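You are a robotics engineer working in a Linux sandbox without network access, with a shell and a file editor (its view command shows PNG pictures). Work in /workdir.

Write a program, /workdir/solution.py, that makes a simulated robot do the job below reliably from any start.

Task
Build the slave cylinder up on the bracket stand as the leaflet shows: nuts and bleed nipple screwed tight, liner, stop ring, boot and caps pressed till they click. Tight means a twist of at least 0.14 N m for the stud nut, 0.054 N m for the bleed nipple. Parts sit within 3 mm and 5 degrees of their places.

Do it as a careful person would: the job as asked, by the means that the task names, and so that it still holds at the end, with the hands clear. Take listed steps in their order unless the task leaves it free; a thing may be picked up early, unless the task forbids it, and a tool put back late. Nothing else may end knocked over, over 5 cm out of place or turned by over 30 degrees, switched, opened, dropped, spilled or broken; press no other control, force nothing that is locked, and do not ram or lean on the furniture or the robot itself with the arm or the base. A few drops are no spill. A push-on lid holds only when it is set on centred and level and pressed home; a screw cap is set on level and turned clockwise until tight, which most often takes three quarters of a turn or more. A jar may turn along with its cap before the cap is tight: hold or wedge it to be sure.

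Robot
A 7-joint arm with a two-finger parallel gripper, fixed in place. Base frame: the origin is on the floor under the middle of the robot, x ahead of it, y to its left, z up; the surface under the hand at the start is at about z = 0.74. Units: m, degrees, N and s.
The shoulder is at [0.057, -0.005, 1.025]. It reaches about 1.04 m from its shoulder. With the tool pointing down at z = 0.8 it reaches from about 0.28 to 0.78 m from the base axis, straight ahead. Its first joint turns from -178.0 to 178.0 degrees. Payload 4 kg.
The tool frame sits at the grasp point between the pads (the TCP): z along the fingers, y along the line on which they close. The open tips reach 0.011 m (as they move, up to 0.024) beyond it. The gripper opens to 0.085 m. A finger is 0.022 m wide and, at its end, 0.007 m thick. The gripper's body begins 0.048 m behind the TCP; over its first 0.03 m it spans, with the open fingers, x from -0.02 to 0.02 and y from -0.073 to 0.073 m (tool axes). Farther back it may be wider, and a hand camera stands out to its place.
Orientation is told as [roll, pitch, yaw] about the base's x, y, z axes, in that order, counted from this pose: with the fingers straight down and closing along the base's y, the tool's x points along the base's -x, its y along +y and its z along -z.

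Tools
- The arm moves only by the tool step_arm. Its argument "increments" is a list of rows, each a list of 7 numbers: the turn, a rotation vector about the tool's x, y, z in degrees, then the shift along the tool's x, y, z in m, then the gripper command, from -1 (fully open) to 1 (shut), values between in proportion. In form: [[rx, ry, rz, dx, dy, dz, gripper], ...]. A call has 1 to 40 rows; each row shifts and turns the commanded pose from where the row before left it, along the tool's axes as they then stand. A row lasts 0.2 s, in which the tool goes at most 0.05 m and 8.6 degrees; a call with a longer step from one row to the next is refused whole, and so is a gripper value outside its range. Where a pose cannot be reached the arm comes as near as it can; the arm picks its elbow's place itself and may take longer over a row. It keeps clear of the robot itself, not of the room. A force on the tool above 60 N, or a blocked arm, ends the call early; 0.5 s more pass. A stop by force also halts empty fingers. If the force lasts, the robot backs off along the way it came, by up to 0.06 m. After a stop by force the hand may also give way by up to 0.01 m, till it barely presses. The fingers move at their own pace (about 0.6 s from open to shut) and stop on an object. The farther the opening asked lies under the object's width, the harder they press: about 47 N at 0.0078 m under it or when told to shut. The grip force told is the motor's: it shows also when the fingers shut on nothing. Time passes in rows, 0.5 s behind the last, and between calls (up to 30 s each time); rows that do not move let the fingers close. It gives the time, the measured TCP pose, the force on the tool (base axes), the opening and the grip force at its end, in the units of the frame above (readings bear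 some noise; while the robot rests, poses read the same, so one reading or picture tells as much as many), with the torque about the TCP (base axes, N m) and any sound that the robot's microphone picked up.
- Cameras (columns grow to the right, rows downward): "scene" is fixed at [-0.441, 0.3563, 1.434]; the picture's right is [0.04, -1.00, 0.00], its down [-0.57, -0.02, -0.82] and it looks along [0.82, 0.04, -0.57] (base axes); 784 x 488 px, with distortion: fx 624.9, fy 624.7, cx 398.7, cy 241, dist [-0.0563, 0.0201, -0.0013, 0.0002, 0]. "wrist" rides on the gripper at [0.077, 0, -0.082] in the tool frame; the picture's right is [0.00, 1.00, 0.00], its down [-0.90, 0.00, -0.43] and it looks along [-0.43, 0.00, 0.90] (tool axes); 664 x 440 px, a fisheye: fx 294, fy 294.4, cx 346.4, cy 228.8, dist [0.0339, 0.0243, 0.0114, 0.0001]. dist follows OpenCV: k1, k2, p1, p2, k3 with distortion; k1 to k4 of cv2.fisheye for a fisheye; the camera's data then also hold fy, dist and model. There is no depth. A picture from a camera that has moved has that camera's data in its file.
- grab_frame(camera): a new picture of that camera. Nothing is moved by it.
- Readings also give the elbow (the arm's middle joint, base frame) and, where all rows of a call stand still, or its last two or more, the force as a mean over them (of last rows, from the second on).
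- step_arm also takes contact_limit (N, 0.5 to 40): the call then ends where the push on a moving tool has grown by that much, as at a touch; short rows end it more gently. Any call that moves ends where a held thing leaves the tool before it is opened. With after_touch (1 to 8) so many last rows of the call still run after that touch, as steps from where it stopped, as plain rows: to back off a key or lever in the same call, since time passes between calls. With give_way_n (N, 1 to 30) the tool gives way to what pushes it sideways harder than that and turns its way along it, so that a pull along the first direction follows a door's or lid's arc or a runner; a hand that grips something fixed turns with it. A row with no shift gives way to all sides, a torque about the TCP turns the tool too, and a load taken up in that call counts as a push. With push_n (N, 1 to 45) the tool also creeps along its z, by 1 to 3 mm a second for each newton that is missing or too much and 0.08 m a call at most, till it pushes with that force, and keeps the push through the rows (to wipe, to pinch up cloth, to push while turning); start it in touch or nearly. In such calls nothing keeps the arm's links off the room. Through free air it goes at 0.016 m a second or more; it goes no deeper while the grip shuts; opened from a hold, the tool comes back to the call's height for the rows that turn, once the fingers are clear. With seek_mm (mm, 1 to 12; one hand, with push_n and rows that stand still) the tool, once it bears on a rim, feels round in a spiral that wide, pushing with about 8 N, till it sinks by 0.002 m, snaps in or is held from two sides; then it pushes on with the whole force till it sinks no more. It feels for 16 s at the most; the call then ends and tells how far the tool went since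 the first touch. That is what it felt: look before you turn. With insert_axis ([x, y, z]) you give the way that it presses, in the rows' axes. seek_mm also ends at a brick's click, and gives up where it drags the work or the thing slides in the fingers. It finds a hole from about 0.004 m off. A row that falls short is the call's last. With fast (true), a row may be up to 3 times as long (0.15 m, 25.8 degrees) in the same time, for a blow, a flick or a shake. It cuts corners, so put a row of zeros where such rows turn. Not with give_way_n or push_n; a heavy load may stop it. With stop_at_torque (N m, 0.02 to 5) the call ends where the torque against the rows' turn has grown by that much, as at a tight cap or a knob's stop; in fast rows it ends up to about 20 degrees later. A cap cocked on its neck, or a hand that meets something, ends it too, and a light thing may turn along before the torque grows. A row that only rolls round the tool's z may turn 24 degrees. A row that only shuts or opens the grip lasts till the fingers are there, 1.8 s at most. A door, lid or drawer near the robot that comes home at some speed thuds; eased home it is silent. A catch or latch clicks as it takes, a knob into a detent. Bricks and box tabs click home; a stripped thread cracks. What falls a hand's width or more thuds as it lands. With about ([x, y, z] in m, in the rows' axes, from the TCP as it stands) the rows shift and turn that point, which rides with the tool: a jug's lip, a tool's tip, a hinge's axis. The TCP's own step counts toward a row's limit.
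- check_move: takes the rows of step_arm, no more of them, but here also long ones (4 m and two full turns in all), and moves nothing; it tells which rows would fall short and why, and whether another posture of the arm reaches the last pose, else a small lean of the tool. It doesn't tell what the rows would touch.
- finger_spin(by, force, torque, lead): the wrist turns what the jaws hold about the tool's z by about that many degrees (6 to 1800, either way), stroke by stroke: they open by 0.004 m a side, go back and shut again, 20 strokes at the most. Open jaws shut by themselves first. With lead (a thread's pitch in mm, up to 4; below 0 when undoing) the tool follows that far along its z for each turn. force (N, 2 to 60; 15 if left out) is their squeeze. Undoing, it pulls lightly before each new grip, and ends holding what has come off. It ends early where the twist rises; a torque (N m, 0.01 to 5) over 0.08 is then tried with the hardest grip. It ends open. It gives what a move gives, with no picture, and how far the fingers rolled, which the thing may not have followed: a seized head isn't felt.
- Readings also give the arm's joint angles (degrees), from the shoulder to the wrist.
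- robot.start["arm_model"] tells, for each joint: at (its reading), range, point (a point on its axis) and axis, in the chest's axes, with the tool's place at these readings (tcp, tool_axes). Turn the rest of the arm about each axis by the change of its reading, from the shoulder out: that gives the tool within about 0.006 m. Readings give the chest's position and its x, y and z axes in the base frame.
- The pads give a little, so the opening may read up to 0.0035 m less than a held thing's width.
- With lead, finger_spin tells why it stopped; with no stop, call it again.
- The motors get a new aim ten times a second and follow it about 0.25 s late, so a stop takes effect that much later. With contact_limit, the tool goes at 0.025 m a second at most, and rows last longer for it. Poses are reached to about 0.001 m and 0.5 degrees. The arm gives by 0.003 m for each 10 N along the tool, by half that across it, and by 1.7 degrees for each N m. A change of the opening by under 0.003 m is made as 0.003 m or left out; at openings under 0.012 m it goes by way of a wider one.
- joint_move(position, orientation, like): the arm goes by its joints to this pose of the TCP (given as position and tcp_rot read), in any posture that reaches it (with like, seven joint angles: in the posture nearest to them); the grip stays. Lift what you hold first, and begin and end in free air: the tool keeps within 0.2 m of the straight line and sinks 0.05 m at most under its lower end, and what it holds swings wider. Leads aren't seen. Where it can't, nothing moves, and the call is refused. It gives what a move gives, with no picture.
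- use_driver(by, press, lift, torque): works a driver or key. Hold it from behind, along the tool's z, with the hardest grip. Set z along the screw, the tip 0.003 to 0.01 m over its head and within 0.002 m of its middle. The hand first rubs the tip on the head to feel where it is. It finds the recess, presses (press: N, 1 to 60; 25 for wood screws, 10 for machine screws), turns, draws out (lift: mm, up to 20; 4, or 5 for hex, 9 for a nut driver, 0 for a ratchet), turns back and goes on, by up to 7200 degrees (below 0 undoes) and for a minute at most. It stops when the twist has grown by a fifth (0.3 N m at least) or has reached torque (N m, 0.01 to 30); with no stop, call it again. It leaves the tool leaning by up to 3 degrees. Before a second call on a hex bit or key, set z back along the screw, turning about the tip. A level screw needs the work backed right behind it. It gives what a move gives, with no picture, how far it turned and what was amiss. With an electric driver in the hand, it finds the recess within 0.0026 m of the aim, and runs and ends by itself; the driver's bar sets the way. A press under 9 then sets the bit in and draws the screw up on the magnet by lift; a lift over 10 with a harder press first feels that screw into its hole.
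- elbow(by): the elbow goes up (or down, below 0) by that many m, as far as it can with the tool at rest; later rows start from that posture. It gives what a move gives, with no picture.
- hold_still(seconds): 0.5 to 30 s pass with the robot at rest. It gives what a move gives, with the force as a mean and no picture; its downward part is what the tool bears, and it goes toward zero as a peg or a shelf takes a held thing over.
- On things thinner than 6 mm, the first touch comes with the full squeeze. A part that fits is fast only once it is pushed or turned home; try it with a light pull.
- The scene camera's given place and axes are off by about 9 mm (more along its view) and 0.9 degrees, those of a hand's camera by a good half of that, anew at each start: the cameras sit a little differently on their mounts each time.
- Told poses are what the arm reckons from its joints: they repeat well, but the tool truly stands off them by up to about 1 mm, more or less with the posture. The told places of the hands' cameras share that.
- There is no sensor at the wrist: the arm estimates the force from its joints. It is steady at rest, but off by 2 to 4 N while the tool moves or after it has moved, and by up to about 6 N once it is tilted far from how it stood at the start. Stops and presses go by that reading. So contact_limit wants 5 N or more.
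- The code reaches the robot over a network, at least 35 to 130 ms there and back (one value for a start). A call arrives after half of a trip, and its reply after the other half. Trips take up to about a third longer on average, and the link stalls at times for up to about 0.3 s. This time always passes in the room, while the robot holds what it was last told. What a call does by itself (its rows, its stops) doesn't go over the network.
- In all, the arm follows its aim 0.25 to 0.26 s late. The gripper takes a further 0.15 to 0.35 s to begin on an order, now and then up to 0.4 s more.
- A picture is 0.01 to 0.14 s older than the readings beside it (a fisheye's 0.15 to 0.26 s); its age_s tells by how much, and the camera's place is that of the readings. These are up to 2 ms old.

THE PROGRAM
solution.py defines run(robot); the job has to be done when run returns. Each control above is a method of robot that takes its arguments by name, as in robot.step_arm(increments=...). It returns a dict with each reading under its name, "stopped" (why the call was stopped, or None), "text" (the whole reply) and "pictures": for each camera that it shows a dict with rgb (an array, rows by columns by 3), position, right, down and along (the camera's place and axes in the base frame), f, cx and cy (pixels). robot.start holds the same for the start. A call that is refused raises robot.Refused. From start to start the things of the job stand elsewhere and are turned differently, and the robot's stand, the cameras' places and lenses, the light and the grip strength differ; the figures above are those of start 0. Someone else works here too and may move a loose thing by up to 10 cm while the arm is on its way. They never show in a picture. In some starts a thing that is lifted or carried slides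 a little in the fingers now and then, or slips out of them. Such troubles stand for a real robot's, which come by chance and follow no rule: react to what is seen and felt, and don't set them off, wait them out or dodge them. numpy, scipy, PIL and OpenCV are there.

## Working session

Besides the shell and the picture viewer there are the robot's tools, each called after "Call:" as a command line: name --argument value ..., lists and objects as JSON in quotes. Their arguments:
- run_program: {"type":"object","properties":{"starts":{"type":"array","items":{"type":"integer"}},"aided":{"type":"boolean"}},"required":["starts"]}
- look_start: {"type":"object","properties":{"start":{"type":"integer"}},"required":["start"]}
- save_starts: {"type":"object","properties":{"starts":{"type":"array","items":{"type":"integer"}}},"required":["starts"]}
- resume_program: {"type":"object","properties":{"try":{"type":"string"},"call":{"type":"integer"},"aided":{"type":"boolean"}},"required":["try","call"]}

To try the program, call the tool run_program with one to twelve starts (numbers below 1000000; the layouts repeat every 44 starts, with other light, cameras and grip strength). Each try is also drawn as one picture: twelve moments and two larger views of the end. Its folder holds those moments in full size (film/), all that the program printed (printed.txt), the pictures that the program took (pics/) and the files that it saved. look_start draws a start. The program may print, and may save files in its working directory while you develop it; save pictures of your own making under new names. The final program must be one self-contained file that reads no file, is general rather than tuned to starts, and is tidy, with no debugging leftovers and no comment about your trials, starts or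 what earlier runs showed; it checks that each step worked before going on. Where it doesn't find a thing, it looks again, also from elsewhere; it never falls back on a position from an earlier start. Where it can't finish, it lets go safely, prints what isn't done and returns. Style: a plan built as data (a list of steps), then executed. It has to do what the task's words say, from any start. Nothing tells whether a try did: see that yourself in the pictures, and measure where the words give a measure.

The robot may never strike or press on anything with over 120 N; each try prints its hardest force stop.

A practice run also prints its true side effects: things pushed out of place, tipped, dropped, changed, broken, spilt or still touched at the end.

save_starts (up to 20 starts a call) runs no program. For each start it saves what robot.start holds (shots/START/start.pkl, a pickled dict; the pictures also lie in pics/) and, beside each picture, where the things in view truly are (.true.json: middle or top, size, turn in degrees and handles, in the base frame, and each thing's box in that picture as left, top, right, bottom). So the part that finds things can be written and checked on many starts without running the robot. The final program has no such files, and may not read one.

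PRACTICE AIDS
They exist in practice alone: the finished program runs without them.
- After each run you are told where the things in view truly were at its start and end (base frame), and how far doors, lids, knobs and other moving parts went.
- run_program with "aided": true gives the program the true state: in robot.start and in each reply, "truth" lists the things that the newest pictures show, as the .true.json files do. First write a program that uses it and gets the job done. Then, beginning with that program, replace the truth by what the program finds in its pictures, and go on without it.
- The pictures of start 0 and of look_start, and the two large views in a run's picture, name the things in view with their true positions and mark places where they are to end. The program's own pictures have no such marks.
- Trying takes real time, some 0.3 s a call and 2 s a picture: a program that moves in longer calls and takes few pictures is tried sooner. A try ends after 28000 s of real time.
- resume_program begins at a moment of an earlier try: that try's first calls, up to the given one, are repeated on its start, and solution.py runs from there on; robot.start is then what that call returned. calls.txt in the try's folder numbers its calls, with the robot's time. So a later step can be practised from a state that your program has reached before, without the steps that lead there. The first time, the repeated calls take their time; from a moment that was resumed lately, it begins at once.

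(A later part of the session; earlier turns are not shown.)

```bash
cd /workdir; cat src/g_find.py src/h_kinds.py
```

```text
# ---------------------------------------------------------------- finding the parts

@dataclass
class Sighting:
    """A part's pose as fitted to pictures: score sums the evidence, quality is its mean, lead is over other attitudes."""
    pose: Pose
    attitude: str
    score: float = 0.
    quality: float = 0.
    lead: float = 0.


FREEDOM = {'standing': moves(0, 1, 5), 'lying': lambda pose: np.vstack([moves(0, 1, 5)(pose), [0, 0, 0, *pose.z]]),
           'leaning': moves(0, 1, 2, 3, 4, 5)}


def rate(shape, views, pose, shifts=np.zeros((1, 3))):
    """The evidence of the views for the shape at this pose after each shift, and the edge points in sight."""
    score = count = 0
    for view in views:
        points, tangents = shape.outline(pose.local(view.pose.t))
        evidence, seen = view.support(pose(points), tangents @ pose.R.T, shifts)
        score, count = score + evidence, count + seen
    return score, count


def colour_peaks(kind, views, board, count):
    """The places where the views show most of a patch of the part's colour and size: (place, how much)."""
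    box, pixel = (-480, 560, -280, 190), 2.5
    places = grid(box, pixel)
    x, y = places[..., 0], places[..., 1]
    places[..., 2] = kind.patch[2] - BOARD_THICKNESS * ((x < BOARD[0]) | (x > BOARD[1]) | (y < BOARD[2]) | (y > BOARD[3]))
    places, like, weight = board(places), 0, .3
    tone = vec(*kind.tone[:2]) * (1, .45)
    for view in views:
        tones, shown = plan_view(view, view.tones, places)
        shown = shown * np.minimum(1, (300 / norm(places - view.pose.t)) ** 4)
        off = norm(tones[..., :2] * (1, .45) - tone) / norm(tone)
        like = like + shown * np.exp(-3 * off ** 2) * (tones[..., 2] > kind.tone[2]) * (tones[..., 2] < kind.tone[3])
        weight = weight + shown
    inner, outer, _ = kind.patch
    radius = norm(grid((-outer - 10, outer + 11, -outer - 10, outer + 11), pixel))
    patch, rest = (radius >= inner) & (radius <= outer), (radius < inner - 4) | ((radius > outer + 4) & (radius < outer + 10))
    response = cv2.filter2D(like / weight, -1, patch / patch.sum() - rest / rest.sum())
    peaks = []
    for _ in range(count):
        peak = places[np.unravel_index(response.argmax(), response.shape)]
        if response.max() > .05:
            peaks.append((peak, response.max()))
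        response[norm(places - peak) < 10 + outer / 2] = 0
    return peaks


def attitudes(kind, place, reach, board, supports):
    """The ways in which a part may rest within reach of this place: (attitude, pose)."""
    shape = kind.shape
    beside, above = (column[:, 0] for column in distances(place * (1, 1, 0), supports))
    near = beside < reach
    covered = max(-above[beside < -shape.radius - 8])
    levels = {round(level, 1) for level in -above[near] if covered - .1 < level < BOARD_LEVEL + BRACKET_TOP + 1}
    ends = (0, 180) if kind.ends else (0,)
    ways = [('standing', level, tilt, X) for level in levels for tilt in ends]
    if kind.rolls:
        ways += [('lying', level, 90, heading(a)) for level in levels for a in range(0, 180 * len(ends), 15)]
    ways += [('leaning', level, tilt, heading(a)) for level in levels for tilt in kind.rocks for a in range(0, 360, 30)]
    u, v, _ = board.local(place)
    edges = ((BOARD[0] - u, -board.x), (u - BOARD[1], board.x), (BOARD[2] - v, -board.y), (v - BOARD[3], board.y))
    for beyond, outward in edges:
        if -8 < beyond < shape.radius + 8 and kind.leans:
            ways += [('leaning', BOARD_LEVEL - BOARD_THICKNESS, tilt - end, outward) for tilt in kind.leans for end in ends]
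    for attitude, level, tilt, toward in ways:
        tipped = turn(np.cross(Z, toward) * tilt) @ axes(Z, toward)
        height = level - (shape.hull @ tipped[2]).min()
        for spin in kind.spins if attitude != 'lying' or shape.wire else (90,):
            yield attitude, Pose((*place[:2], height), tipped @ turn(Z * spin))


def refine(shape, views, attitude, pose):
    pose = fit_pose(views, shape.outline, pose, FREEDOM[attitude], (3, 2, 2))
    score, count = rate(shape, views, pose)
    return Sighting(pose, attitude, score[0], score[0] / max(count, 25))


def examine(kind, views, place, reach, board, supports):
    """The best of all ways in which the part may rest within reach of this place."""
    pixel = min(norm(view.pose.t - place) for view in views) / 200
    shifts, trials = grid((-reach, reach + .1, -reach, reach + .1), pixel).reshape(-1, 3), []
    for attitude, pose in attitudes(kind, place, reach, board, supports):
        scores, _ = rate(kind.shape, views, pose, shifts)
        trials.append((scores.max(), attitude, pose + shifts[scores.argmax()]))
    trials.sort(key=lambda trial: -trial[0])

    def alike(first, second):
        apart = angle(first.x, second.x) if kind.keyed else angle(first.z, second.z)
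        return (apart if kind.ends or kind.keyed else min(apart, 180 - apart)) < 35

    others = [trial for trial in trials if not alike(trial[2], trials[0][2])]
    fits = [refine(kind.shape, views, attitude, pose) for _, attitude, pose in trials[:5] + others[:3]]
    best = max(fits, key=lambda fit: fit.score - (3 + .08 * abs(fit.score)) * (fit.attitude == 'leaning'))
    best.lead = best.score - max([fit.score for fit in fits if not alike(fit.pose, best.pose)], default=-99)
    return best


# ---------------------------------------------------------------- the parts

ALL_ROUND, SLOPES, FLATS = range(0, 360, 10), (24, 36, 48, 60), range(0, 360, 60)
GENTLE, FIRM = 3., 9.


@dataclass
class Grip:
    """A part is gripped between two heights above its foot, across its width, the jaws sent squeeze under that.

    spins: the turns about its axis, from closing along its y, at which the jaws may close.
    """
    zone: tuple
    width: float
    squeeze: float = FIRM
    spins: tuple = ALL_ROUND


@dataclass(eq=False)
class Kind:
    """What a part looks like, how it may rest and how it is gripped.

    tone: its redness and blueness and its least and most brightness, against the board.
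    patch: the inner and outer radius and the height of what shows that colour.
    ends: its two ends differ. rolls: it may lie on its side. leans: tilts at which it may lean on the board's edge.
    rocks: a tilt at which it rests on its own rim. spins: the turns about its axis that look different.
    plain: the least quality of a sighting. keyed: it fits one way round only. blocks: its prisms as it stands upright.
    """
    name: str
    shape: Shape
    grip: Grip
    tone: tuple
    patch: tuple
    ends: bool = False
    rolls: bool = False
    leans: tuple = ()
    rocks: tuple = ()
    spins: tuple = (0,)
    plain: float = .2
    keyed: bool = False
    blocks: tuple = ()


def tube(height, inner, outer):
    return Shape(height, [(inner, 0), (outer, 0), (outer, height), (inner, height)])


STEEL, RUBBER = (-.16, .23, -.45, 2), (-.15, .26, -3, -.3)
BOSS = vec(0, -33, 70.4)

GASKET = Kind('gasket', Shape(1.6, lines=joined([flange(1.6), circle(Z * 1.6, 19.7, 50)])),
              Grip((0, 1.6), 50.5, 2.5, (-15, -8, 0, 8, 15, 165, 172, 180, 188, 195)),
              (-.53, .09, -.5, 2), (19, 26, 9), spins=range(0, 360, 3), keyed=True, blocks=((0, 0, 1.6, 25.3), (2, 0, 1.6, 13, 38)))
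LINER = Kind('liner', tube(16, 35.6, 40), Grip((6, 16), 79.6), STEEL, (35, 40, 15), leans=(9, 14, 19))
BARREL = Kind('barrel',
              Shape(82.4, [(0, 0), (18.2, 0), (18.2, 82.4), (15.1, 82.4), (15.1, 74.4), (12.8, 74.4), (12.8, 6), (0, 6)],
                    joined([flange(59.2), circle(BOSS, 8.5, 22), circle(BOSS, 5, 14),
                            *(line(vec(x, 28, 65), vec(x, 48, 65), 10) for x in (-4, 4))]), core=(25, 52, 59)),
              Grip((68, 82), 37, FIRM, (70, 80, 90, 100, 110, 250, 260, 270, 280, 290)),
              (-.17, .12, -.6, 2), (12, 26, 66), spins=range(0, 360, 3), plain=.03, keyed=True,
              blocks=((0, 0, 82.4, 18.2), (0, 0, 59.2, 25), (2, 0, 59.2, 14, 38), (0, -27, 70.4, 8.5, 0, 6), (0, 33, 71, 7, 0, 10)))
WASHER = Kind('washer', tube(2.5, 4.5, 9.5), Grip((0, 2.5), 19), (-.13, -.08, -.3, 2), (0, 9, 9))
NUT = Kind('nut', Shape(6.4, lines=joined([hexagon(13, 0, 6.4), circle(Z * 6.4, 4, 14)]), core=(6.5, 0, 6.4)),
           Grip((0, 6.4), 13, FIRM, FLATS), (-.12, .2, -.7, 2), (0, 7, 12), rolls=True, spins=range(0, 60, 10), plain=.05)
SPRING = Kind('spring', Shape(34, lines=helix(10.8, (.8, 2.4, 9.7, 17, 24.3, 31.6, 33.2)), wire=.7), Grip((14, 34), 23.5, GENTLE),
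              (-.09, .14, -1.2, 2), (0, 13, 17), rolls=True, spins=FLATS, plain=.0)
SEAL = Kind('cup seal', Shape(10, [(0, 4), (9.8, 4), (10.5, 0), (12.1, 0), (12, 4.7), (11.6, 10), (0, 10)]), Grip((1, 10), 24, GENTLE),
            RUBBER, (0, 12, 8), ends=True, rolls=True, leans=SLOPES, plain=.08)
PISTON = Kind('piston', Shape(26, [(0, 0), (11.9, 0), (12.4, .6), (12.4, 7), (10.8, 7), (10.8, 15.1), (12.4, 15.1), (12.4, 26),
                                   (6.9, 26), (4.5, 20), (4.5, 14), (0, 14)]), Grip((15, 26), 24.6),
              STEEL, (0, 12, 22), ends=True, rolls=True, leans=SLOPES, plain=.1)
RING = Kind('stop ring', tube(8, 7.7, 14.7), Grip((0, 8), 29.2), (.03, -.52, -1.2, 2), (0, 14, 8), rolls=True, leans=SLOPES)
NIPPLE = Kind('bleed nipple',
              Shape(28, [(0, 0), (3, 0), (4.5, 2), (4.5, 9.4), (0, 9.4), (0, 18.8), (2.4, 18.8), (2.4, 22.4), (3.3, 24),
                         (3.3, 26.2), (1.8, 28), (0, 28)], hexagon(11.8, 9.4, 18.8), core=(5.9, 9.4, 18.8)),
              Grip((10, 18.5), 13, FIRM, range(0, 360, 30)), (-.1, -.2, -.9, 2), (0, 8, 8), ends=True, rolls=True, spins=(0, 30), plain=.0,
              blocks=((0, 0, 18.8, 6.5), (0, 0, 28, 3.3)))
CAP = Kind('red cap', Shape(12, [(0, 9), (4.1, 9), (4.1, 0), (6.2, 0), (6.2, 9.9), (4.6, 12), (0, 12)]), Grip((1, 10), 12.5, GENTLE),
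           (.85, .18, -2.5, 2), (0, 7, 8), ends=True, rolls=True, leans=SLOPES, rocks=(135,))
ROD = Kind('rod', Shape(74, [(0, 0), (3.9, 0), (3.9, 74), (0, 74)]), Grip((54, 74), 8), (-.13, .17, -.45, 2), (0, 4, 73), plain=.0)
BOOT = Kind('boot', Shape(36, [(18.5, 0), (21.9, 0), (21.9, 10.1), (21.1, 13.4), (19.5, 16.4), (17, 22.2), (13.4, 29), (7.9, 32.2),
                               (7.9, 36), (4.1, 36), (4.1, 30), (18.5, 10)]), Grip((1, 10), 43.8, 4),
            RUBBER, (0, 21, 14), ends=True, leans=(14, 24, 34))
TIP = Kind('blue tip', Shape(16, [(0, 10), (4.1, 10), (4.1, 0), (7.4, 0), (7.8, 11.8), (6.6, 15), (0, 16)]), Grip((2, 12), 15.5, GENTLE),
           (-.66, .72, -1.5, 2), (0, 8, 10), ends=True, rolls=True, leans=SLOPES, rocks=(134, 170))
PLAINEST_FIRST = (GASKET, LINER, BARREL, BOOT, RING, CAP, TIP, PISTON, SEAL, WASHER, SPRING, ROD, NIPPLE, NUT)
```

```bash
cd /workdir; cat src/i_cell.py src/j_grasp.py
```

```text
# ---------------------------------------------------------------- getting about and looking

CAMERA = vec(78, 0, -82)
SURVEY = ((-210, -60, 220, 180), (-210, -60, 220, 90), (60, -40, 170, 90),
          (300, -20, 220, 90), (400, -60, 220, 0), (300, -130, 220, -50))
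SURVEY_AGAIN = ((-300, -110, 170, 130), (-130, -140, 170, 0), (-60, 20, 190, 180), (110, 20, 190, 0), (60, -170, 170, 180),
                (260, -150, 150, 180), (420, -150, 150, 90), (400, 20, 150, 90))
LOOKS = np.array([turn(heading(way) * tilt) @ axes(-Z, heading(side)) for side in range(0, 360, 15)
                  for tilt, ways in ((0, 1), (12, 8), (24, 12), (36, 12)) for way in range(0, 360, 360 // ways)])


@dataclass(eq=False)
class Part:
    """The part for a step: where it was last seen, where something else was taken for it, and whether it is fitted."""
    step: 'Step'
    seen: Sighting = None
    mistaken: list = field(default_factory=list)
    fitted: bool = False

    @property
    def kind(self):
        return self.step.kind

    def prisms(self):
        pose, shape = self.seen.pose, self.kind.shape
        foot = pose * Pose(-Z * shape.height / 2)
        if self.kind.blocks and pose.z[2] > .9:
            return [prism(foot, *block) for block in self.kind.blocks]
        rise = abs(pose.z[2])
        run = math.sqrt(max(0, 1 - rise ** 2))
        frame = Pose(pose.t, axes(Z, pose.z + 1e-6 * X))
        top = shape.height / 2 * rise + shape.radius * run
        return [prism(frame, 0, 0, top, shape.radius * rise, shape.height / 2 * run, shape.radius * (1 - rise))]


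class Cell:
    """The robot at the bench, with what it has seen of the bench."""

    def __init__(self, robot, plan):
        self.arm = Arm(robot)
        self.mount, self.wood = Pose(), 0
        self.board = self.stand = self.leaflet = self.load = None
        self.parts = [Part(step) for step in plan]

    def supports(self):
        return board_prisms(self.board) + stand_prisms(self.stand)

    def prisms(self, *without):
        parts = [part for part in self.parts if part.seen and part not in without]
        return self.supports() + [self.leaflet] + [p for part in parts for p in part.prisms()]

    def mounted_edges(self, eye):
        """The edges of the stand, and of the barrel once it is on, that show from eye; all in the stand's frame."""
        points, tangents = stand_edges(eye)
        mounted = [part for part in self.parts if part.fitted]
        screens = stand_prisms(self.stand) + [p for part in mounted for p in part.prisms()]
        sight = self.stand(points[:, None] + unit(eye - points)[:, None] * np.arange(4, 130, 6)[:, None])
        shown = np.maximum(*distances(sight, screens)).min(0).reshape(len(points), -1).min(1) > -.3
        edges = [(points[shown], tangents[shown])]
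        for pose in (self.stand.inverse() * part.seen.pose for part in mounted if part.kind is BARREL):
            points, tangents = BARREL.shape.outline(pose.local(eye))
            shown = pose(points)[:, 2] > BRACKET_TOP
            edges.append((pose(points[shown]), tangents[shown] @ pose.R.T))
        return joined(edges)

    def look(self):
        view = View(self.arm.picture(), self.arm.pose, self.arm.gap, self.mount)
        view.board, view.wood = self.board, self.wood
        return view

    def go(self, *goals, **options):
        """Moves through the goals. An empty hand goes on where the robot takes a thing that it touched for lost."""
        arm = self.arm
        if not arm.move(*goals, **options) and self.load is None and 'left the tool' in arm.stopped:
            arm.move(goals[-1], **options)
        if arm.stopped:
            raise Trouble(f'a move was stopped: {arm.stopped}')

    def travel(self, goal, opening=None):
        """Goes to a pose in free air by the lowest way that clears everything."""
        arm, prisms, start = self.arm, self.prisms(), self.arm.aim
        gaps = np.linspace(arm.gap, arm.gap if opening is None else opening, 5)
        arrival = (goal,) if opening is None else (opening, goal)

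        def clear(poses, gaps, margin):
            return all(clearance(pose, gap, prisms, self.load) > margin for pose in poses for gap in set(gaps))

        def straight(low, high, gap):
            count = math.ceil(max(norm(high.t - low.t) / 8, angle(high.x, low.x) / 4, angle(high.z, low.z) / 3, 1))
            margin = min(4, clearance(low, gap, prisms, self.load) - .5)
            return clear((between(low, high, (k + 1) / count) for k in range(count)), [gap], margin)

        if (norm(goal.t - start.t) < 70 and max(angle(goal.x, start.x), angle(goal.z, start.z)) < 20
                and clear([start], gaps, 3) and straight(start, goal, gaps[-1])):
            return self.go(*arrival, still=2)
        for height in BOARD_LEVEL + vec(0, 75, 110, 145, 180, 220, 270, 330):
            up, over = raised(start, height), raised(goal, height)
            if up is None or over is None:
                continue
            first, last = posture(up), posture(over)
            count = math.ceil((abs(last - first) / (2, 2, 3, 3, 5, 5, 10)).max()) + 2
            if (clear(map(tool_pose, np.linspace(first, last, count)), gaps[:1], 18) and clear([over], gaps, 6)
                    and straight(start, up, gaps[0]) and straight(goal, over, gaps[-1])):
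                if norm(up.t - start.t) > 1:
                    self.go(up)
                if not arm.swing(over):
                    raise Trouble(f'a move was stopped: {arm.stopped}')
                return self.go(*arrival, still=2)
        raise Trouble('there is no clear way')

    def viewpoint(self, target, side=None, standoff=55., past=()):
        """A tool pose that shows the target from near, the camera toward side if that is given."""
        options, prisms, screens = [], self.prisms(), self.prisms(*past)
        tilts = np.degrees(np.arccos(np.minimum(1, -LOOKS[:, 2, 2])))
        toward = unit(LOOKS @ (CAMERA - Z * standoff))
        costs = tilts / 25 + np.arccos(np.clip(LOOKS[:, :, 0] @ self.arm.aim.x, -1, 1)) / 3
        if side is not None:
            costs += 5 * np.arccos(np.clip(toward @ unit(side), -1, 1))
        for farther in (0, 20, 45, 80, 130, 200):
            options += [(cost + farther / 25, R, standoff + farther) for cost, R in zip(costs, LOOKS)]
        for _, R, distance in sorted(options, key=lambda option: option[0]):
            pose = Pose(target - R[:, 2] * distance, R)
            sight = target + unit(pose(CAMERA) - target) * np.arange(14, 140, 7)[:, None]
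            if (posture(pose) is not None and np.maximum(*distances(sight, screens)).min() > 0
                    and clearance(pose, WIDE, prisms, self.load) > 12):
                return pose
        raise Trouble('there is no place to look from')

    def look_down(self, frame, x, y, height, side):
        """A picture from high above a place of the frame, the camera toward side."""
        pose = raised(Pose(frame((x, y, height)), axes(-Z, frame.R @ heading(side))), 0)
        if pose is None:
            pose = raised(Pose(frame((x, y, height)), axes(-Z, frame.R @ heading(side / 2))), 0)
        if self.leaflet:
            self.travel(pose, WIDE if self.load is None else None)
        elif self.arm.swing(pose):
            self.go(WIDE, pose)
        else:
            raise Trouble(f'a move was stopped: {self.arm.stopped}')
        return self.look()

    def survey(self):
        """Finds the stand, calibrates the camera on board and stand, and looks for all parts."""
        arm = self.arm
        stand, _ = locate_stand(View(arm.reply['pictures']['wrist'], arm.pose, arm.gap, self.mount))
        for attempt in range(6):
            side = min((0, 180), key=lambda b: angle(stand.R @ heading(b), arm.pose.x))
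            view = self.look_down(stand, 30, -60, 280, side)
            expected, (stand, share) = stand, locate_stand(view)
            if share > .15 and norm(stand.t - expected.t) < 40:
                break
            if share < .1:
                stand = Pose((*heading(50 - 50 * (attempt % 3))[:2] * 550, BOARD_LEVEL), turn(Z * (-40 - 50 * (attempt % 3))))
        else:
            raise Trouble('the stand is not to be seen')
        views = [view] + [self.look_down(stand, *place) for place in SURVEY]
        self.mount, self.board, self.stand = calibrate(views, self.mount, None, stand)
        if min(match(views, board_edges, self.board), match(views, stand_edges, self.stand)) < .45:
            raise Trouble('board and stand do not fit their outlines')
        self.wood = wood_colour(views, self.board)
        for view in views:
            view.board, view.wood = self.board, self.wood
        self.leaflet = locate_leaflet(views, self.board)
        for part in sorted(self.parts, key=lambda part: PLAINEST_FIRST.index(part.kind)):
            part.seen = self.search(part, views)

    def move_stand(self, stand):
        for part in self.parts:
            if part.fitted:
                part.seen.pose = stand * self.stand.inverse() * part.seen.pose
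        self.stand = stand

    def gauge(self, view):
        """Refits the stand, with all that is on it, to a view. False if it is not where it was."""
        stand = fit_pose([view], self.mounted_edges, self.stand, moves(0, 1, 2, 5), (6, 3, 2, 2))
        there = match([view], self.mounted_edges, stand) > .31 and abs(stand.t[2] - self.board.t[2]) < 3
        if there:
            self.move_stand(stand)
        return there

    def find_stand(self):
        """Looks for the stand anew from high above."""
        for side in (0, 180, 90, -90):
            view = self.look_down(self.stand, 30, -60, 280, side)
            stand = sought(view, self.mounted_edges, locate_stand(view)[0], 15)
            if match([view], self.mounted_edges, stand) > .4:
                return self.move_stand(stand + Z * (self.board.t[2] - stand.t[2]))
        raise Trouble('the stand is not to be seen')

    def search(self, part, views):
        """The best sighting of the part in the views, at a place that no other part takes."""
        kind, found = part.kind, []
        taken = [p for other in self.parts if other is not part and other.seen for p in other.prisms()] + [self.leaflet]
        peaks = [(peak, likeness) for peak, likeness in colour_peaks(kind, views, self.board, 6)
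                 if np.maximum(*distances(peak - 3 * Z, taken)).min() > -1
                 and not any(norm((peak - place)[:2]) < 15 for place in part.mistaken)]
        for reach, (peak, likeness) in [(10, peak) for peak in peaks] + [(10 + kind.shape.height / 3, peak) for peak in peaks[:1]]:
            showing = sorted((view for view in views if view.sees(peak)), key=lambda view: norm(view.pose.t - peak))
            seen = showing and examine(kind, showing[:3], peak, reach, self.board, self.supports())
            if seen and seen.quality > kind.plain - .1:
                found.append((seen.quality + 2 * likeness, seen))
                if seen.quality > 2 * kind.plain + .05:
                    break
        return max(found, key=lambda pair: pair[0], default=(0, None))[1]

    def find(self, part):
        """Looks for a part: around its last place, then all over the bench from two sets of viewpoints."""
        rounds = [SURVEY, SURVEY_AGAIN]
        if part.seen:
            x, y, _ = self.board.local(part.seen.pose.t)
            rounds.insert(0, [(x, min(y, 0), 150, side) for side in (0, 90, 180)])
        part.seen = None
        for places in rounds:
            views = [self.look_down(self.board, *place) for place in places]
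            part.seen = self.search(part, views)
            if part.seen:
                return
        raise Trouble(f'the {part.kind.name} is not to be seen')

    def inspect(self, part):
        """Looks at a part from near, and from more sides till it is plain how it rests. False if it is not there."""
        kind, views = part.kind, []
        along = unit(part.seen.pose.z * (1, 1, 0) + 1e-3 * self.arm.aim.x)
        first = None if part.seen.attitude == 'standing' else along + Z
        for side in (first, Z - along, np.cross(along, Z) + Z / 2, np.cross(Z, along) + Z / 2):
            top = part.seen.pose.t + Z * max(0, kind.shape.height / 2 - 15)
            self.travel(self.viewpoint(top, side, 45, past=[part]), WIDE)
            views.append(self.look())
            seen = examine(kind, views, part.seen.pose.t, 6, self.board, self.supports())
            if seen.quality < kind.plain:
                if len(views) > 1:
                    return False
                continue
            part.seen = seen
            if seen.lead > 12 and (seen.attitude == 'standing' or len(views) > 1):
                break
        return seen.quality >= kind.plain

    def locate(self, part):
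        """Makes sure where a part is and how it rests."""
        for _ in range(4):
            if part.seen:
                if self.inspect(part):
                    return
                part.mistaken.append(part.seen.pose.t)
            self.find(part)
        raise Trouble(f'the {part.kind.name} is not to be made out')


# ---------------------------------------------------------------- choosing a grasp

HOVER = 16.


@dataclass
class Goal:
    """Where a part is to go: poses that will do, and the least and most height above them at which it may be let go."""
    poses: list
    drop: tuple


@dataclass
class Grasp:
    """A way to take a part to a goal: the tool's pose in the part's frame, and the part's pose where it is let go."""
    cost: float
    hold: Pose
    opening: float
    release: Pose


def spun(degrees):
    return Pose(R=turn(Z * degrees))


def tilt(pose):
    """How far the fingers point away from straight down."""
    return angle(pose.z, -Z)


@functools.cache
def holds(kind, lean):
    """The tool poses in a part's frame, leaning so far about its y, with enough of it between the pads: (cost, pose)."""
    grip, found = kind.grip, []
    tip, length = tip_reach(grip.width), grip.zone[1] - grip.zone[0]
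    zone = Z * (np.linspace(*grip.zone, 31)[:, None] - kind.shape.height / 2)
    R = turn(Y * lean) @ FINGERS_DOWN
    depths = np.arange(2.5 - length / 2, length / 2 + 4.6, max(.7, length / 10))
    for aside, depth in itertools.product((0, -3, 3, -6, 6, -8, 8), depths):
        hold = Pose(zone.mean(0) - R @ (aside, 0, tip - depth), R)
        x, _, z = hold.local(zone).T
        share = np.clip(np.minimum(11 - abs(x), tip - z) / 3.5, 0, 1).mean()
        if share > .24:
            found.append((3 * (1 - share) + abs(aside) / 8 + abs(depth) / 40, hold))
    return found


def strain(tool, rise):
    """What it costs the arm to stand at this pose and that much above it; None where it cannot."""
    postures = [posture(tool), posture(tool + Z * rise)]
    if all(q is not None for q in postures):
        return max(max(0, 45 - q[3]) / 10 + max(0, abs(q[6]) - 120) / 60 + max(0, q[5] - 100) / 10 for q in postures)


def taking(part, tool, fixed, loose):
    """What it costs to bring the hand round a part at this pose, and the opening for that; None where it cannot be done."""
    grip = part.kind.grip
    grazing = tool + Z * 1.4 * (part.kind.shape.height < 3)
    if clearance(grazing, grip.width, fixed, enough=1) < .9:
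        return None
    for spare in (12, 8, 5):
        opening = min(WIDE, grip.width + spare)
        room = clearance(tool, opening, loose, enough=7)
        if room > 1.5 + spare / 4 and clearance(grazing, opening, fixed + part.prisms(), enough=1) > .9:
            return (7 - room) / 4 + (12 - spare) / 6, opening


def reachable(goal, hold):
    """The poses of a goal that the arm can bring a part to with this hold, cheapest first: (cost, pose)."""
    tools = [(place, place * hold) for place in goal.poses]
    costs = [(strain(tool, goal.drop[1] + HOVER + 20), tool, place) for place, tool in tools if tilt(tool) < 95]
    return sorted(((cost + (tilt(tool) / 35) ** 2 + 2 * max(0, -tool.x[2]), place) for cost, tool, place in costs if cost is not None),
                  key=lambda pair: pair[0])


def letting_go(kind, hold, places, drop, prisms):
    """The least cost of letting a part go over one of the places, (cost, pose), and its pose then; or None."""
    (least, most), best, failures = drop, None, 0
    for cost, pose in places:
        if failures > 7 or (best and cost > best[0] - .3):
            break
        tool = pose * hold + Z * least
        lift = lift_needed(tool, min(WIDE, kind.grip.width + 6), prisms)
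        if lift <= most - least:
            lift = max(lift, lift_needed(tool, kind.grip.width, prisms))
        cost += lift / (most - least + 1)
        if lift <= most - least and (best is None or cost < best[0]):
            best = cost, pose + Z * (least + lift)
        else:
            failures += 1
    return best


def choose_grasp(part, goal, fixed, loose):
    """The best grasp that takes a part from where it rests to the goal, or None."""
    kind, pose, options = part.kind, part.seen.pose, []
    floor = pose(kind.shape.hull)[:, 2].min() - 7
    tips = vec(*[(x, y * kind.grip.width / 2, tip_reach(kind.grip.width)) for x in (-11, 11) for y in (-1, 1)])

    @functools.cache
    def places(lean, keyed):
        return reachable(goal, spun(keyed) * holds(kind, lean)[0][1])

    @functools.cache
    def release(lean, keyed, hold):
        return letting_go(kind, spun(keyed) * hold, places(lean, keyed), goal.drop, fixed + loose)

    for lean, spin in itertools.product(range(-170, 181, 10), kind.grip.spins):
        turned, keyed = pose * spun(spin), spin * kind.keyed
        tool = turned * holds(kind, lean)[0][1]
        cost = strain(tool, HOVER + kind.shape.height) if tilt(tool) < 66 and places(lean, keyed) else None
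        if cost is not None:
            cost += (tilt(tool) / 30) ** 2 + 2 * abs(tool.y[2]) + places(lean, keyed)[0][0]
            options += [(cost + more, lean, spin, hold) for more, hold in holds(kind, lean) if turned(hold(tips))[:, 2].min() > floor]
    best, patience = None, 150
    for cost, lean, spin, hold in sorted(options, key=lambda option: option[0]):
        if best and (cost > best.cost - .3 or patience < 0):
            break
        keyed = spin * kind.keyed
        if release(lean, keyed, hold):
            effort, place = release(lean, keyed, hold)
            cost += effort - places(lean, keyed)[0][0]
            if best is None or cost < best.cost - .3:
                patience -= best is not None
                take = taking(part, pose * spun(spin) * hold, fixed, loose)
                if take and (best is None or cost + take[0] < best.cost):
                    best = Grasp(cost + take[0], spun(spin) * hold, take[1], place * spun(keyed - spin))
    return best
```

```bash
cd /workdir; cat src/k_work.py src/l_plan.py
```

```text
# ---------------------------------------------------------------- handling the parts

class Handler(Cell):
    """The robot as it takes parts up and sets them down."""

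    held = None

    def lower(self, goal, step=1.):
        """Goes slowly to a pose till something is in the way; tells how far short of it the hand stays."""
        arm = self.arm
        for _ in range(3):
            before = arm.pose.t
            if arm.move(goal, step=step, contact_limit=5):
                return 0
            if 'force' not in arm.stopped and self.held:
                raise Trouble(f'a move was stopped: {arm.stopped}')
            if norm(arm.pose.t - before) < 1:
                break
        return norm(goal.t - arm.pose.t)

    def holding(self):
        return self.arm.squeeze > 1.2 and -8 < self.arm.gap - self.held.kind.grip.width < 2.5

    def grasp_for(self, part, goal):
        loose = [other for other in self.parts if other.seen and not other.fitted and other is not part]
        return choose_grasp(part, goal, self.prisms(part, *loose), [p for other in loose for p in other.prisms()] + [self.leaflet])

    def way_out(self, part):
        """The shift that brings a part out from under the flange of a loose barrel; none if it is not under it."""
        hull = part.seen.pose(part.kind.shape.hull)
        eaves = [p for other in self.parts if other.kind is BARREL and other is not part and other.seen and not other.fitted
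                 for p in other.prisms()]
        if not eaves or np.maximum(*distances(hull, eaves)).min() > 1:
            return Z * 0
        shifts = (heading(way) * far for far in range(4, 60, 4) for way in range(0, 360, 30))
        return next((shift for shift in shifts if distances(hull + shift, eaves)[0].min() > 4), Z * 0)

    def take(self, part, grasp):
        """Hovers over a part, looks once more from there, grips it and lifts it."""
        kind, pose = part.kind, part.seen.pose
        rise = Z * (lift_needed(pose * grasp.hold, kind.grip.width - 4, part.prisms()) + HOVER)
        self.travel(pose * grasp.hold + rise, grasp.opening)
        view = self.look()
        pose = fit_pose([view], kind.shape.outline, pose, moves(0, 1, 5))
        score, count = rate(kind.shape, [view], pose)
        if score[0] < (kind.plain - .1) * count or norm(pose.t - part.seen.pose.t) > 3:
            raise Trouble(f'the {kind.name} is no longer where it was')
        tool, aside = pose * grasp.hold, self.way_out(part)
        self.go(tool + rise)
        if self.lower(tool, 2) > 1.5:
            raise Trouble(f'something is in the way of the {kind.name}')
        self.held, self.hold, self.load = part, grasp.hold, grasp.hold.local(kind.shape.hull[::3])
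        self.go(max(0, kind.grip.width - kind.grip.squeeze), still=1)
        if not self.holding():
            raise Trouble(f'the {kind.name} is not gripped')
        part.seen, self.arm.clicked = None, False
        self.go(tool + Z * 10, tool + (Z * 10 + aside), tool + (rise + aside), step=15)

    def hover(self, pose):
        """Carries the held part to above this pose, clear of everything, and returns how far above."""
        rise = lift_needed(pose * self.hold, self.arm.gap, self.prisms(), self.load) + 10
        self.travel(pose * self.hold + Z * rise)
        if not self.holding():
            raise Trouble(f'the {self.held.kind.name} slipped out')
        return rise

    def let_go(self):
        """Opens the jaws and draws them up and off the part."""
        arm, part = self.arm, self.held
        part.seen = Sighting(arm.aim * self.hold.inverse(), 'standing')
        self.held = self.load = None
        self.go(min(WIDE, part.kind.grip.width + 6))
        self.go(arm.aim + Z * (lift_needed(arm.aim, part.kind.grip.width - 4, part.prisms()) + 8), step=15)

    def spare_places(self, part, attitude):
        """A goal on the free stretch of the board before the stand, where the part stands upright or lies on its side."""
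        shape, prisms = part.kind.shape, stand_prisms(self.stand)
        prisms += [p for other in self.parts if other.seen and other is not part for p in other.prisms()]
        spots = [self.board((x, y, 0)) for y in (-140, -175) for x in (150, 90, 30, -30)]
        spot = max(spots, key=lambda place: min(70, distances(place, prisms)[0].min()))
        tipped = np.eye(3) if attitude == 'standing' else turn(Y * 90)
        height = -(shape.hull @ tipped[2]).min()
        rolls = (0,) if attitude == 'standing' else (0, 180)
        return Goal([Pose(spot + Z * height, turn(Z * a) @ tipped) * spun(roll) for a in range(0, 360, 20) for roll in rolls], (.2, 2))

    def set_down(self, pose):
        """Sets the held part down on the board."""
        part, tool = self.held, pose * self.hold
        self.hover(pose)
        self.lower(tool)
        self.let_go()
        part.seen.attitude = 'standing' if abs(pose.z[2]) > .9 else 'lying'

    def lay_anew(self, part):
        """Takes a part and sets it down again, upright if that can be done and else on its side."""
        for attitude in ('standing', 'lying'):
            grasp = self.grasp_for(part, self.spare_places(part, attitude))
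            if grasp:
                self.take(part, grasp)
                return self.set_down(grasp.release)
        raise Trouble(f'the {part.kind.name} cannot be gripped where it is')

    def free_hand(self):
        """After a mishap: sets down what the hand still holds, and lifts the hand clear."""
        arm, part = self.arm, self.held
        arm.aim = arm.pose
        if part and self.holding():
            rise = lift_needed(arm.aim, arm.gap, self.prisms(part), self.load) + 10
            if not arm.move(arm.aim + Z * rise, step=4, contact_limit=12):
                return self.let_go()
            for attitude in ('standing', 'lying'):
                goal = self.spare_places(part, attitude)
                found = letting_go(part.kind, self.hold, reachable(goal, self.hold), goal.drop, self.prisms(part))
                if found:
                    return self.set_down(found[1])
        if part:
            part.seen = part.seen or Sighting(Pose((*arm.pose.t[:2], BOARD_LEVEL + part.kind.shape.height / 2)), 'standing')
        self.held = self.load = None
        self.go(min(WIDE, arm.gap + 6))
        self.go(arm.aim + Z * (lift_needed(arm.aim, arm.gap, self.prisms(), margin=10) + 5), step=15)


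# ---------------------------------------------------------------- fitting the parts

class Fitter(Handler):
    """The robot as it sets the parts in, fastens them and checks them."""

    def fitted(self, kind):
        return next((part for part in self.parts if part.kind is kind and part.fitted), None)

    def seat(self, part):
        """The pose in which a part is to end: on the stand, moved as far as the guiding part is off its own seat."""
        guide = self.fitted(part.step.guide)
        frame = Pose(guide.seen.pose.t, self.fitted(BARREL).seen.pose.R) * guide.step.seat.inverse() if guide else self.stand
        return frame * part.step.seat

    def take_bearings(self, part, view):
        """Refits the stand and the part's guide to a view. False if the stand had to be looked for anew."""
        if not self.gauge(view):
            self.find_stand()
            return False
        guide = self.fitted(part.step.guide)
        if guide:
            freedom = moves(0, 1, 5) if guide.kind.keyed else moves(0, 1)
            guide.seen.pose = fit_pose([view], guide.kind.shape.outline, guide.seen.pose, freedom, (3, 2, 2))
        return True

    def work_in(self, goal, slack):
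        """Lowers the held part; where it bears on a rim, feels round for the opening. Tells how far short it stays."""
        arm = self.arm
        short = self.lower(goal)
        for _ in range(3):
            if short <= slack:
                break
            arm.move(still=5, push_n=5, seek_mm=3, insert_axis=(-Z @ arm.aim.R).tolist())
            arm.aim = arm.pose
            short = arm.pose.t[2] - goal.t[2]
        return short

    def set_in(self, part, release):
        """Carries the held part over its seat, lowers it till it is guided, and lets go."""
        release = self.seat(part).inverse() * release
        for _ in range(3):
            rise = self.hover(self.seat(part) * release)
            if self.take_bearings(part, self.look()):
                break
        else:
            raise Trouble('the stand is not to be made out')
        tool, slack = self.seat(part) * release * self.hold, part.step.drop[1] + .7 - release.t[2]
        self.go(tool + Z * (rise - 6), still=3)
        if self.work_in(tool, slack) > slack or not self.holding():
            raise Trouble(f'the {part.kind.name} does not go in')
        self.let_go()

    def bring(self, part):
        """Takes a part from where it rests to its seat, by way of the board if it has to be turned over."""
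        for _ in range(4):
            self.locate(part)
            grasp = self.grasp_for(part, Goal([self.seat(part) * spun(spin) for spin in part.step.spins], part.step.drop))
            if grasp:
                self.take(part, grasp)
                return self.set_in(part, grasp.release)
            self.lay_anew(part)
        raise Trouble(f'the {part.kind.name} cannot be brought upright')

    def upright(self, place, gap, spins, *without):
        """The easiest pose with the fingers straight down and their tips at a place, closing at one of these turns on the stand."""
        prisms, options = self.prisms(*without), []
        for spin in spins:
            tool = Pose(place + Z * tip_reach(gap), self.stand.R @ turn(Z * spin) @ FINGERS_DOWN)
            cost = strain(tool, 30)
            if cost is not None and clearance(tool + Z, gap, prisms, enough=1) > 0:
                options.append((cost + angle(tool.x, self.arm.aim.x) / 180, tool))
        if not options:
            raise Trouble('there is no room for the hand')
        return min(options, key=lambda option: option[0])[1]

    def push(self, tool, height, gap, most):
        """Comes down to a pose from this height, and pushes harder till something clicks or the push is the most
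        allowed. Tells how far short of the pose that ends."""
        arm = self.arm
        self.travel(tool + Z * height, gap)
        resting = arm.force
        short = self.lower(tool)
        for _ in range(35):
            push, short = arm.force - resting, arm.pose.t[2] - tool.t[2]
            if arm.clicked or push[2] > most or short < 1:
                break
            aside = push[:2] - np.clip(push[:2], -2, 2)
            arm.move(arm.aim + vec(*.15 * aside, -2), still=1)
        self.go(tool + Z * height)
        return short

    def press(self, part, gap):
        """Presses a part home with the finger tips this far apart, till it clicks."""
        top = self.seat(part).t + Z * part.kind.shape.height / 2
        if not self.arm.clicked:
            self.push(self.upright(top, gap, range(0, 360, 15), part) + -Z * 20, part.step.drop[1] + 30, gap, 50)
        if not self.arm.clicked:
            raise Trouble(f'the {part.kind.name} does not click')

    def sink(self, part):
        """Makes sure with the finger tips that a part has gone down the bore, and helps it if it sticks in the mouth."""
        barrel = self.fitted(BARREL)
        mouth = barrel.seen.pose.t + Z * (BARREL.shape.height / 2 - 4)
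        tool = self.upright(mouth, 0, range(0, 360, 15), *self.parts)
        if self.push(tool, part.kind.shape.height + 12, 0, 12) > 2:
            raise Trouble(f'the {part.kind.name} sticks in the bore')

    def screw(self, part, stroke, tips, travel, pitch, torque):
        """Runs a part down its thread in strokes about its axis, then tightens it."""
        arm, grip = self.arm, part.kind.grip
        shut, wide = grip.width - 4, grip.width + 6
        foot = self.seat(part).t - Z * part.kind.shape.height / 2
        first = bearing(part.step.seat.t - SMALL_BORE) + stroke / 2
        start = self.upright(foot + Z * (tips + travel), grip.width, (first, first + 180), part)
        self.travel(start + Z * 14, wide)
        if self.lower(start) > 2:
            raise Trouble(f'something is in the way of the {part.kind.name}')
        strokes = travel / pitch * 6
        for done in range(0, math.ceil(strokes) + 20, 5):
            levels = [start + -Z * travel * min(1, (done + k) / strokes) for k in range(5)]
            self.go(*(goal for level in levels for goal in (wide, level, shut, level * spun(stroke))))
            if arm.gap < grip.width - 2.5:
                raise Trouble(f'the {part.kind.name} is not on its thread')
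            if done + 5 > strokes - 6:
                self.go(wide, levels[-1] * spun(stroke / 2 - 15))
                arm.read(arm.robot.finger_spin(by=30, lead=pitch, torque=torque))
                arm.aim, arm.opening = arm.pose, arm.gap
                if 'torque' in arm.stopped:
                    return self.go(wide, arm.aim + Z * 25)
        raise Trouble(f'the {part.kind.name} does not get tight')

    def height_over_seat(self, part):
        """Looks at a part's seat, and tells how far above it the part shows best and how well."""
        shape, barrel, found = part.kind.shape, self.fitted(BARREL), []
        for _ in range(2):
            top = self.seat(part).t + Z * shape.height / 2
            self.travel(self.viewpoint(top, None, 45, past=[part, barrel][:1 + bool(part.step.guide)]), WIDE)
            view = self.look()
            if self.take_bearings(part, view):
                break
        eye = view.pose.t
        known = self.stand(self.mounted_edges(self.stand.local(eye))[0])
        for height, spin in itertools.product(range(-2, 16), (0,) if part.kind.keyed else part.kind.spins):
            pose = self.seat(part) * spun(spin) + Z * height
            points, tangents = shape.outline(pose.local(eye))
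            points, tangents = pose(points), tangents @ pose.R.T
            telling = (norm(points[:, None] - known).min(1) > 2.5) & (self.stand.local(points)[:, 2] > BRACKET_TOP - 3)
            if barrel:
                telling &= ~BARREL.shape.hides(barrel.seen.pose.local(points), barrel.seen.pose.local(eye), np.arange(1, 80, 3.))
            scores, count = view.support(points[telling], tangents[telling], grid((-.5, .6, -.5, .6), .5).reshape(-1, 3))
            found.append((scores.max() / max(count, 25) - abs(height) / 100, height))
        return max(found)[::-1]

    def check(self, part):
        """Makes sure by eye that a part is down on its seat."""
        height, quality = self.height_over_seat(part)
        if height > 3 or quality < .1:
            raise Trouble(f'the {part.kind.name} is not seen on its seat')

    def is_set_in(self, part):
        return norm((part.seen.pose.t - self.seat(part).t)[:2]) < 30 and self.height_over_seat(part)[1] > .1

    def fit(self, part):
        """Does a part's step. After a mishap it frees the hand, looks again and goes on from what it finds."""
        finishes = []
        for attempt in range(8):
            try:
                if attempt:
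                    self.free_hand()
                if not (attempt and part.seen and self.is_set_in(part)):
                    self.bring(part)
                    finishes = []
                part.seen.pose = self.seat(part) + Z * min(8, part.step.drop[1])
                finishes = finishes or list(part.step.finish)
                while finishes:
                    finishes[0](self, part)
                    del finishes[0]
                part.seen.pose, part.fitted = self.seat(part), True
                return
            except Trouble as trouble:
                print(f'Mishap: {trouble}.')
        raise Trouble(f'the {part.kind.name} could not be fitted')


# ---------------------------------------------------------------- the plan

@dataclass
class Step:
    """Fitting a part.

    place: where its foot ends, in the stand's frame. drop: how far above that it may be let go, at least and at most.
    finish: what fastens and checks it. guide: the fitted part that it goes in or on. spins: the turns about its axis that will do.
    """
    kind: Kind
    place: tuple
    drop: tuple
    finish: tuple
    guide: Kind = None
    spins: tuple = range(0, 360, 15)

    @property
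    def seat(self):
        return Pose(vec(*self.place) + Z * self.kind.shape.height / 2)


def bore(height, x=0., y=0.):
    return SMALL_BORE[0] + x, SMALL_BORE[1] + y, height


def clicked(gap):
    return functools.partial(Fitter.press, gap=gap)


def screwed(**how):
    return functools.partial(Fitter.screw, **how)


SEEN, SUNK = Fitter.check, Fitter.sink
NUT_TIGHT = screwed(stroke=60, tips=1.6, travel=6.6, pitch=1.25, torque=.2)
NIPPLE_TIGHT = screwed(stroke=44, tips=11.5, travel=3.2, pitch=1, torque=.11)

PLAN = [
    Step(GASKET, bore(BRACKET_TOP), (.5, 9), [SEEN], spins=(0,)),
    Step(LINER, (*BIG_BORE[:2], 52.2), (1, 8), [clicked(65), SEEN]),
    Step(BARREL, bore(17.2), (-.5, 1.5), [SEEN], spins=(0,)),
    *(Step(WASHER, bore(76.4, x), (.3, 8), [SEEN]) for x in STUDS),
    *(Step(NUT, bore(78.9, x), (6, 8), [NUT_TIGHT, SEEN], spins=(30, 210)) for x in STUDS),
    Step(SPRING, bore(23.2), (35, 72), [SUNK], BARREL),
    Step(SEAL, bore(57), (25, 41), [SUNK], BARREL),
    Step(PISTON, bore(66.6), (1, 29), [SUNK, SEEN], BARREL),
    Step(RING, bore(95), (.5, 4), [clicked(0), SEEN], BARREL),
    Step(NIPPLE, bore(78.6, y=BOSS[1]), (3, 8), [NIPPLE_TIGHT, SEEN], BARREL),
    Step(CAP, bore(98, y=BOSS[1]), (2, 8), [clicked(0), SEEN], NIPPLE),
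    Step(ROD, bore(79), (1, 8), [SEEN], BARREL),
    Step(BOOT, bore(91.8), (2, 9), [clicked(10.5), SEEN], ROD),
    Step(TIP, bore(142.4), (4, 11), [clicked(0), SEEN], ROD),
]


def run(robot):
    fitter = Fitter(robot, PLAN)
    try:
        fitter.survey()
        for part in fitter.parts:
            fitter.fit(part)
    except Trouble as trouble:
        print(f'Stopped: {trouble}.')
    if fitter.leaflet:
        fitter.free_hand()
    left = [part.kind.name for part in fitter.parts if not part.fitted]
    print('Not fitted: ' + ', '.join(left) if left else 'The slave cylinder is built.')
```

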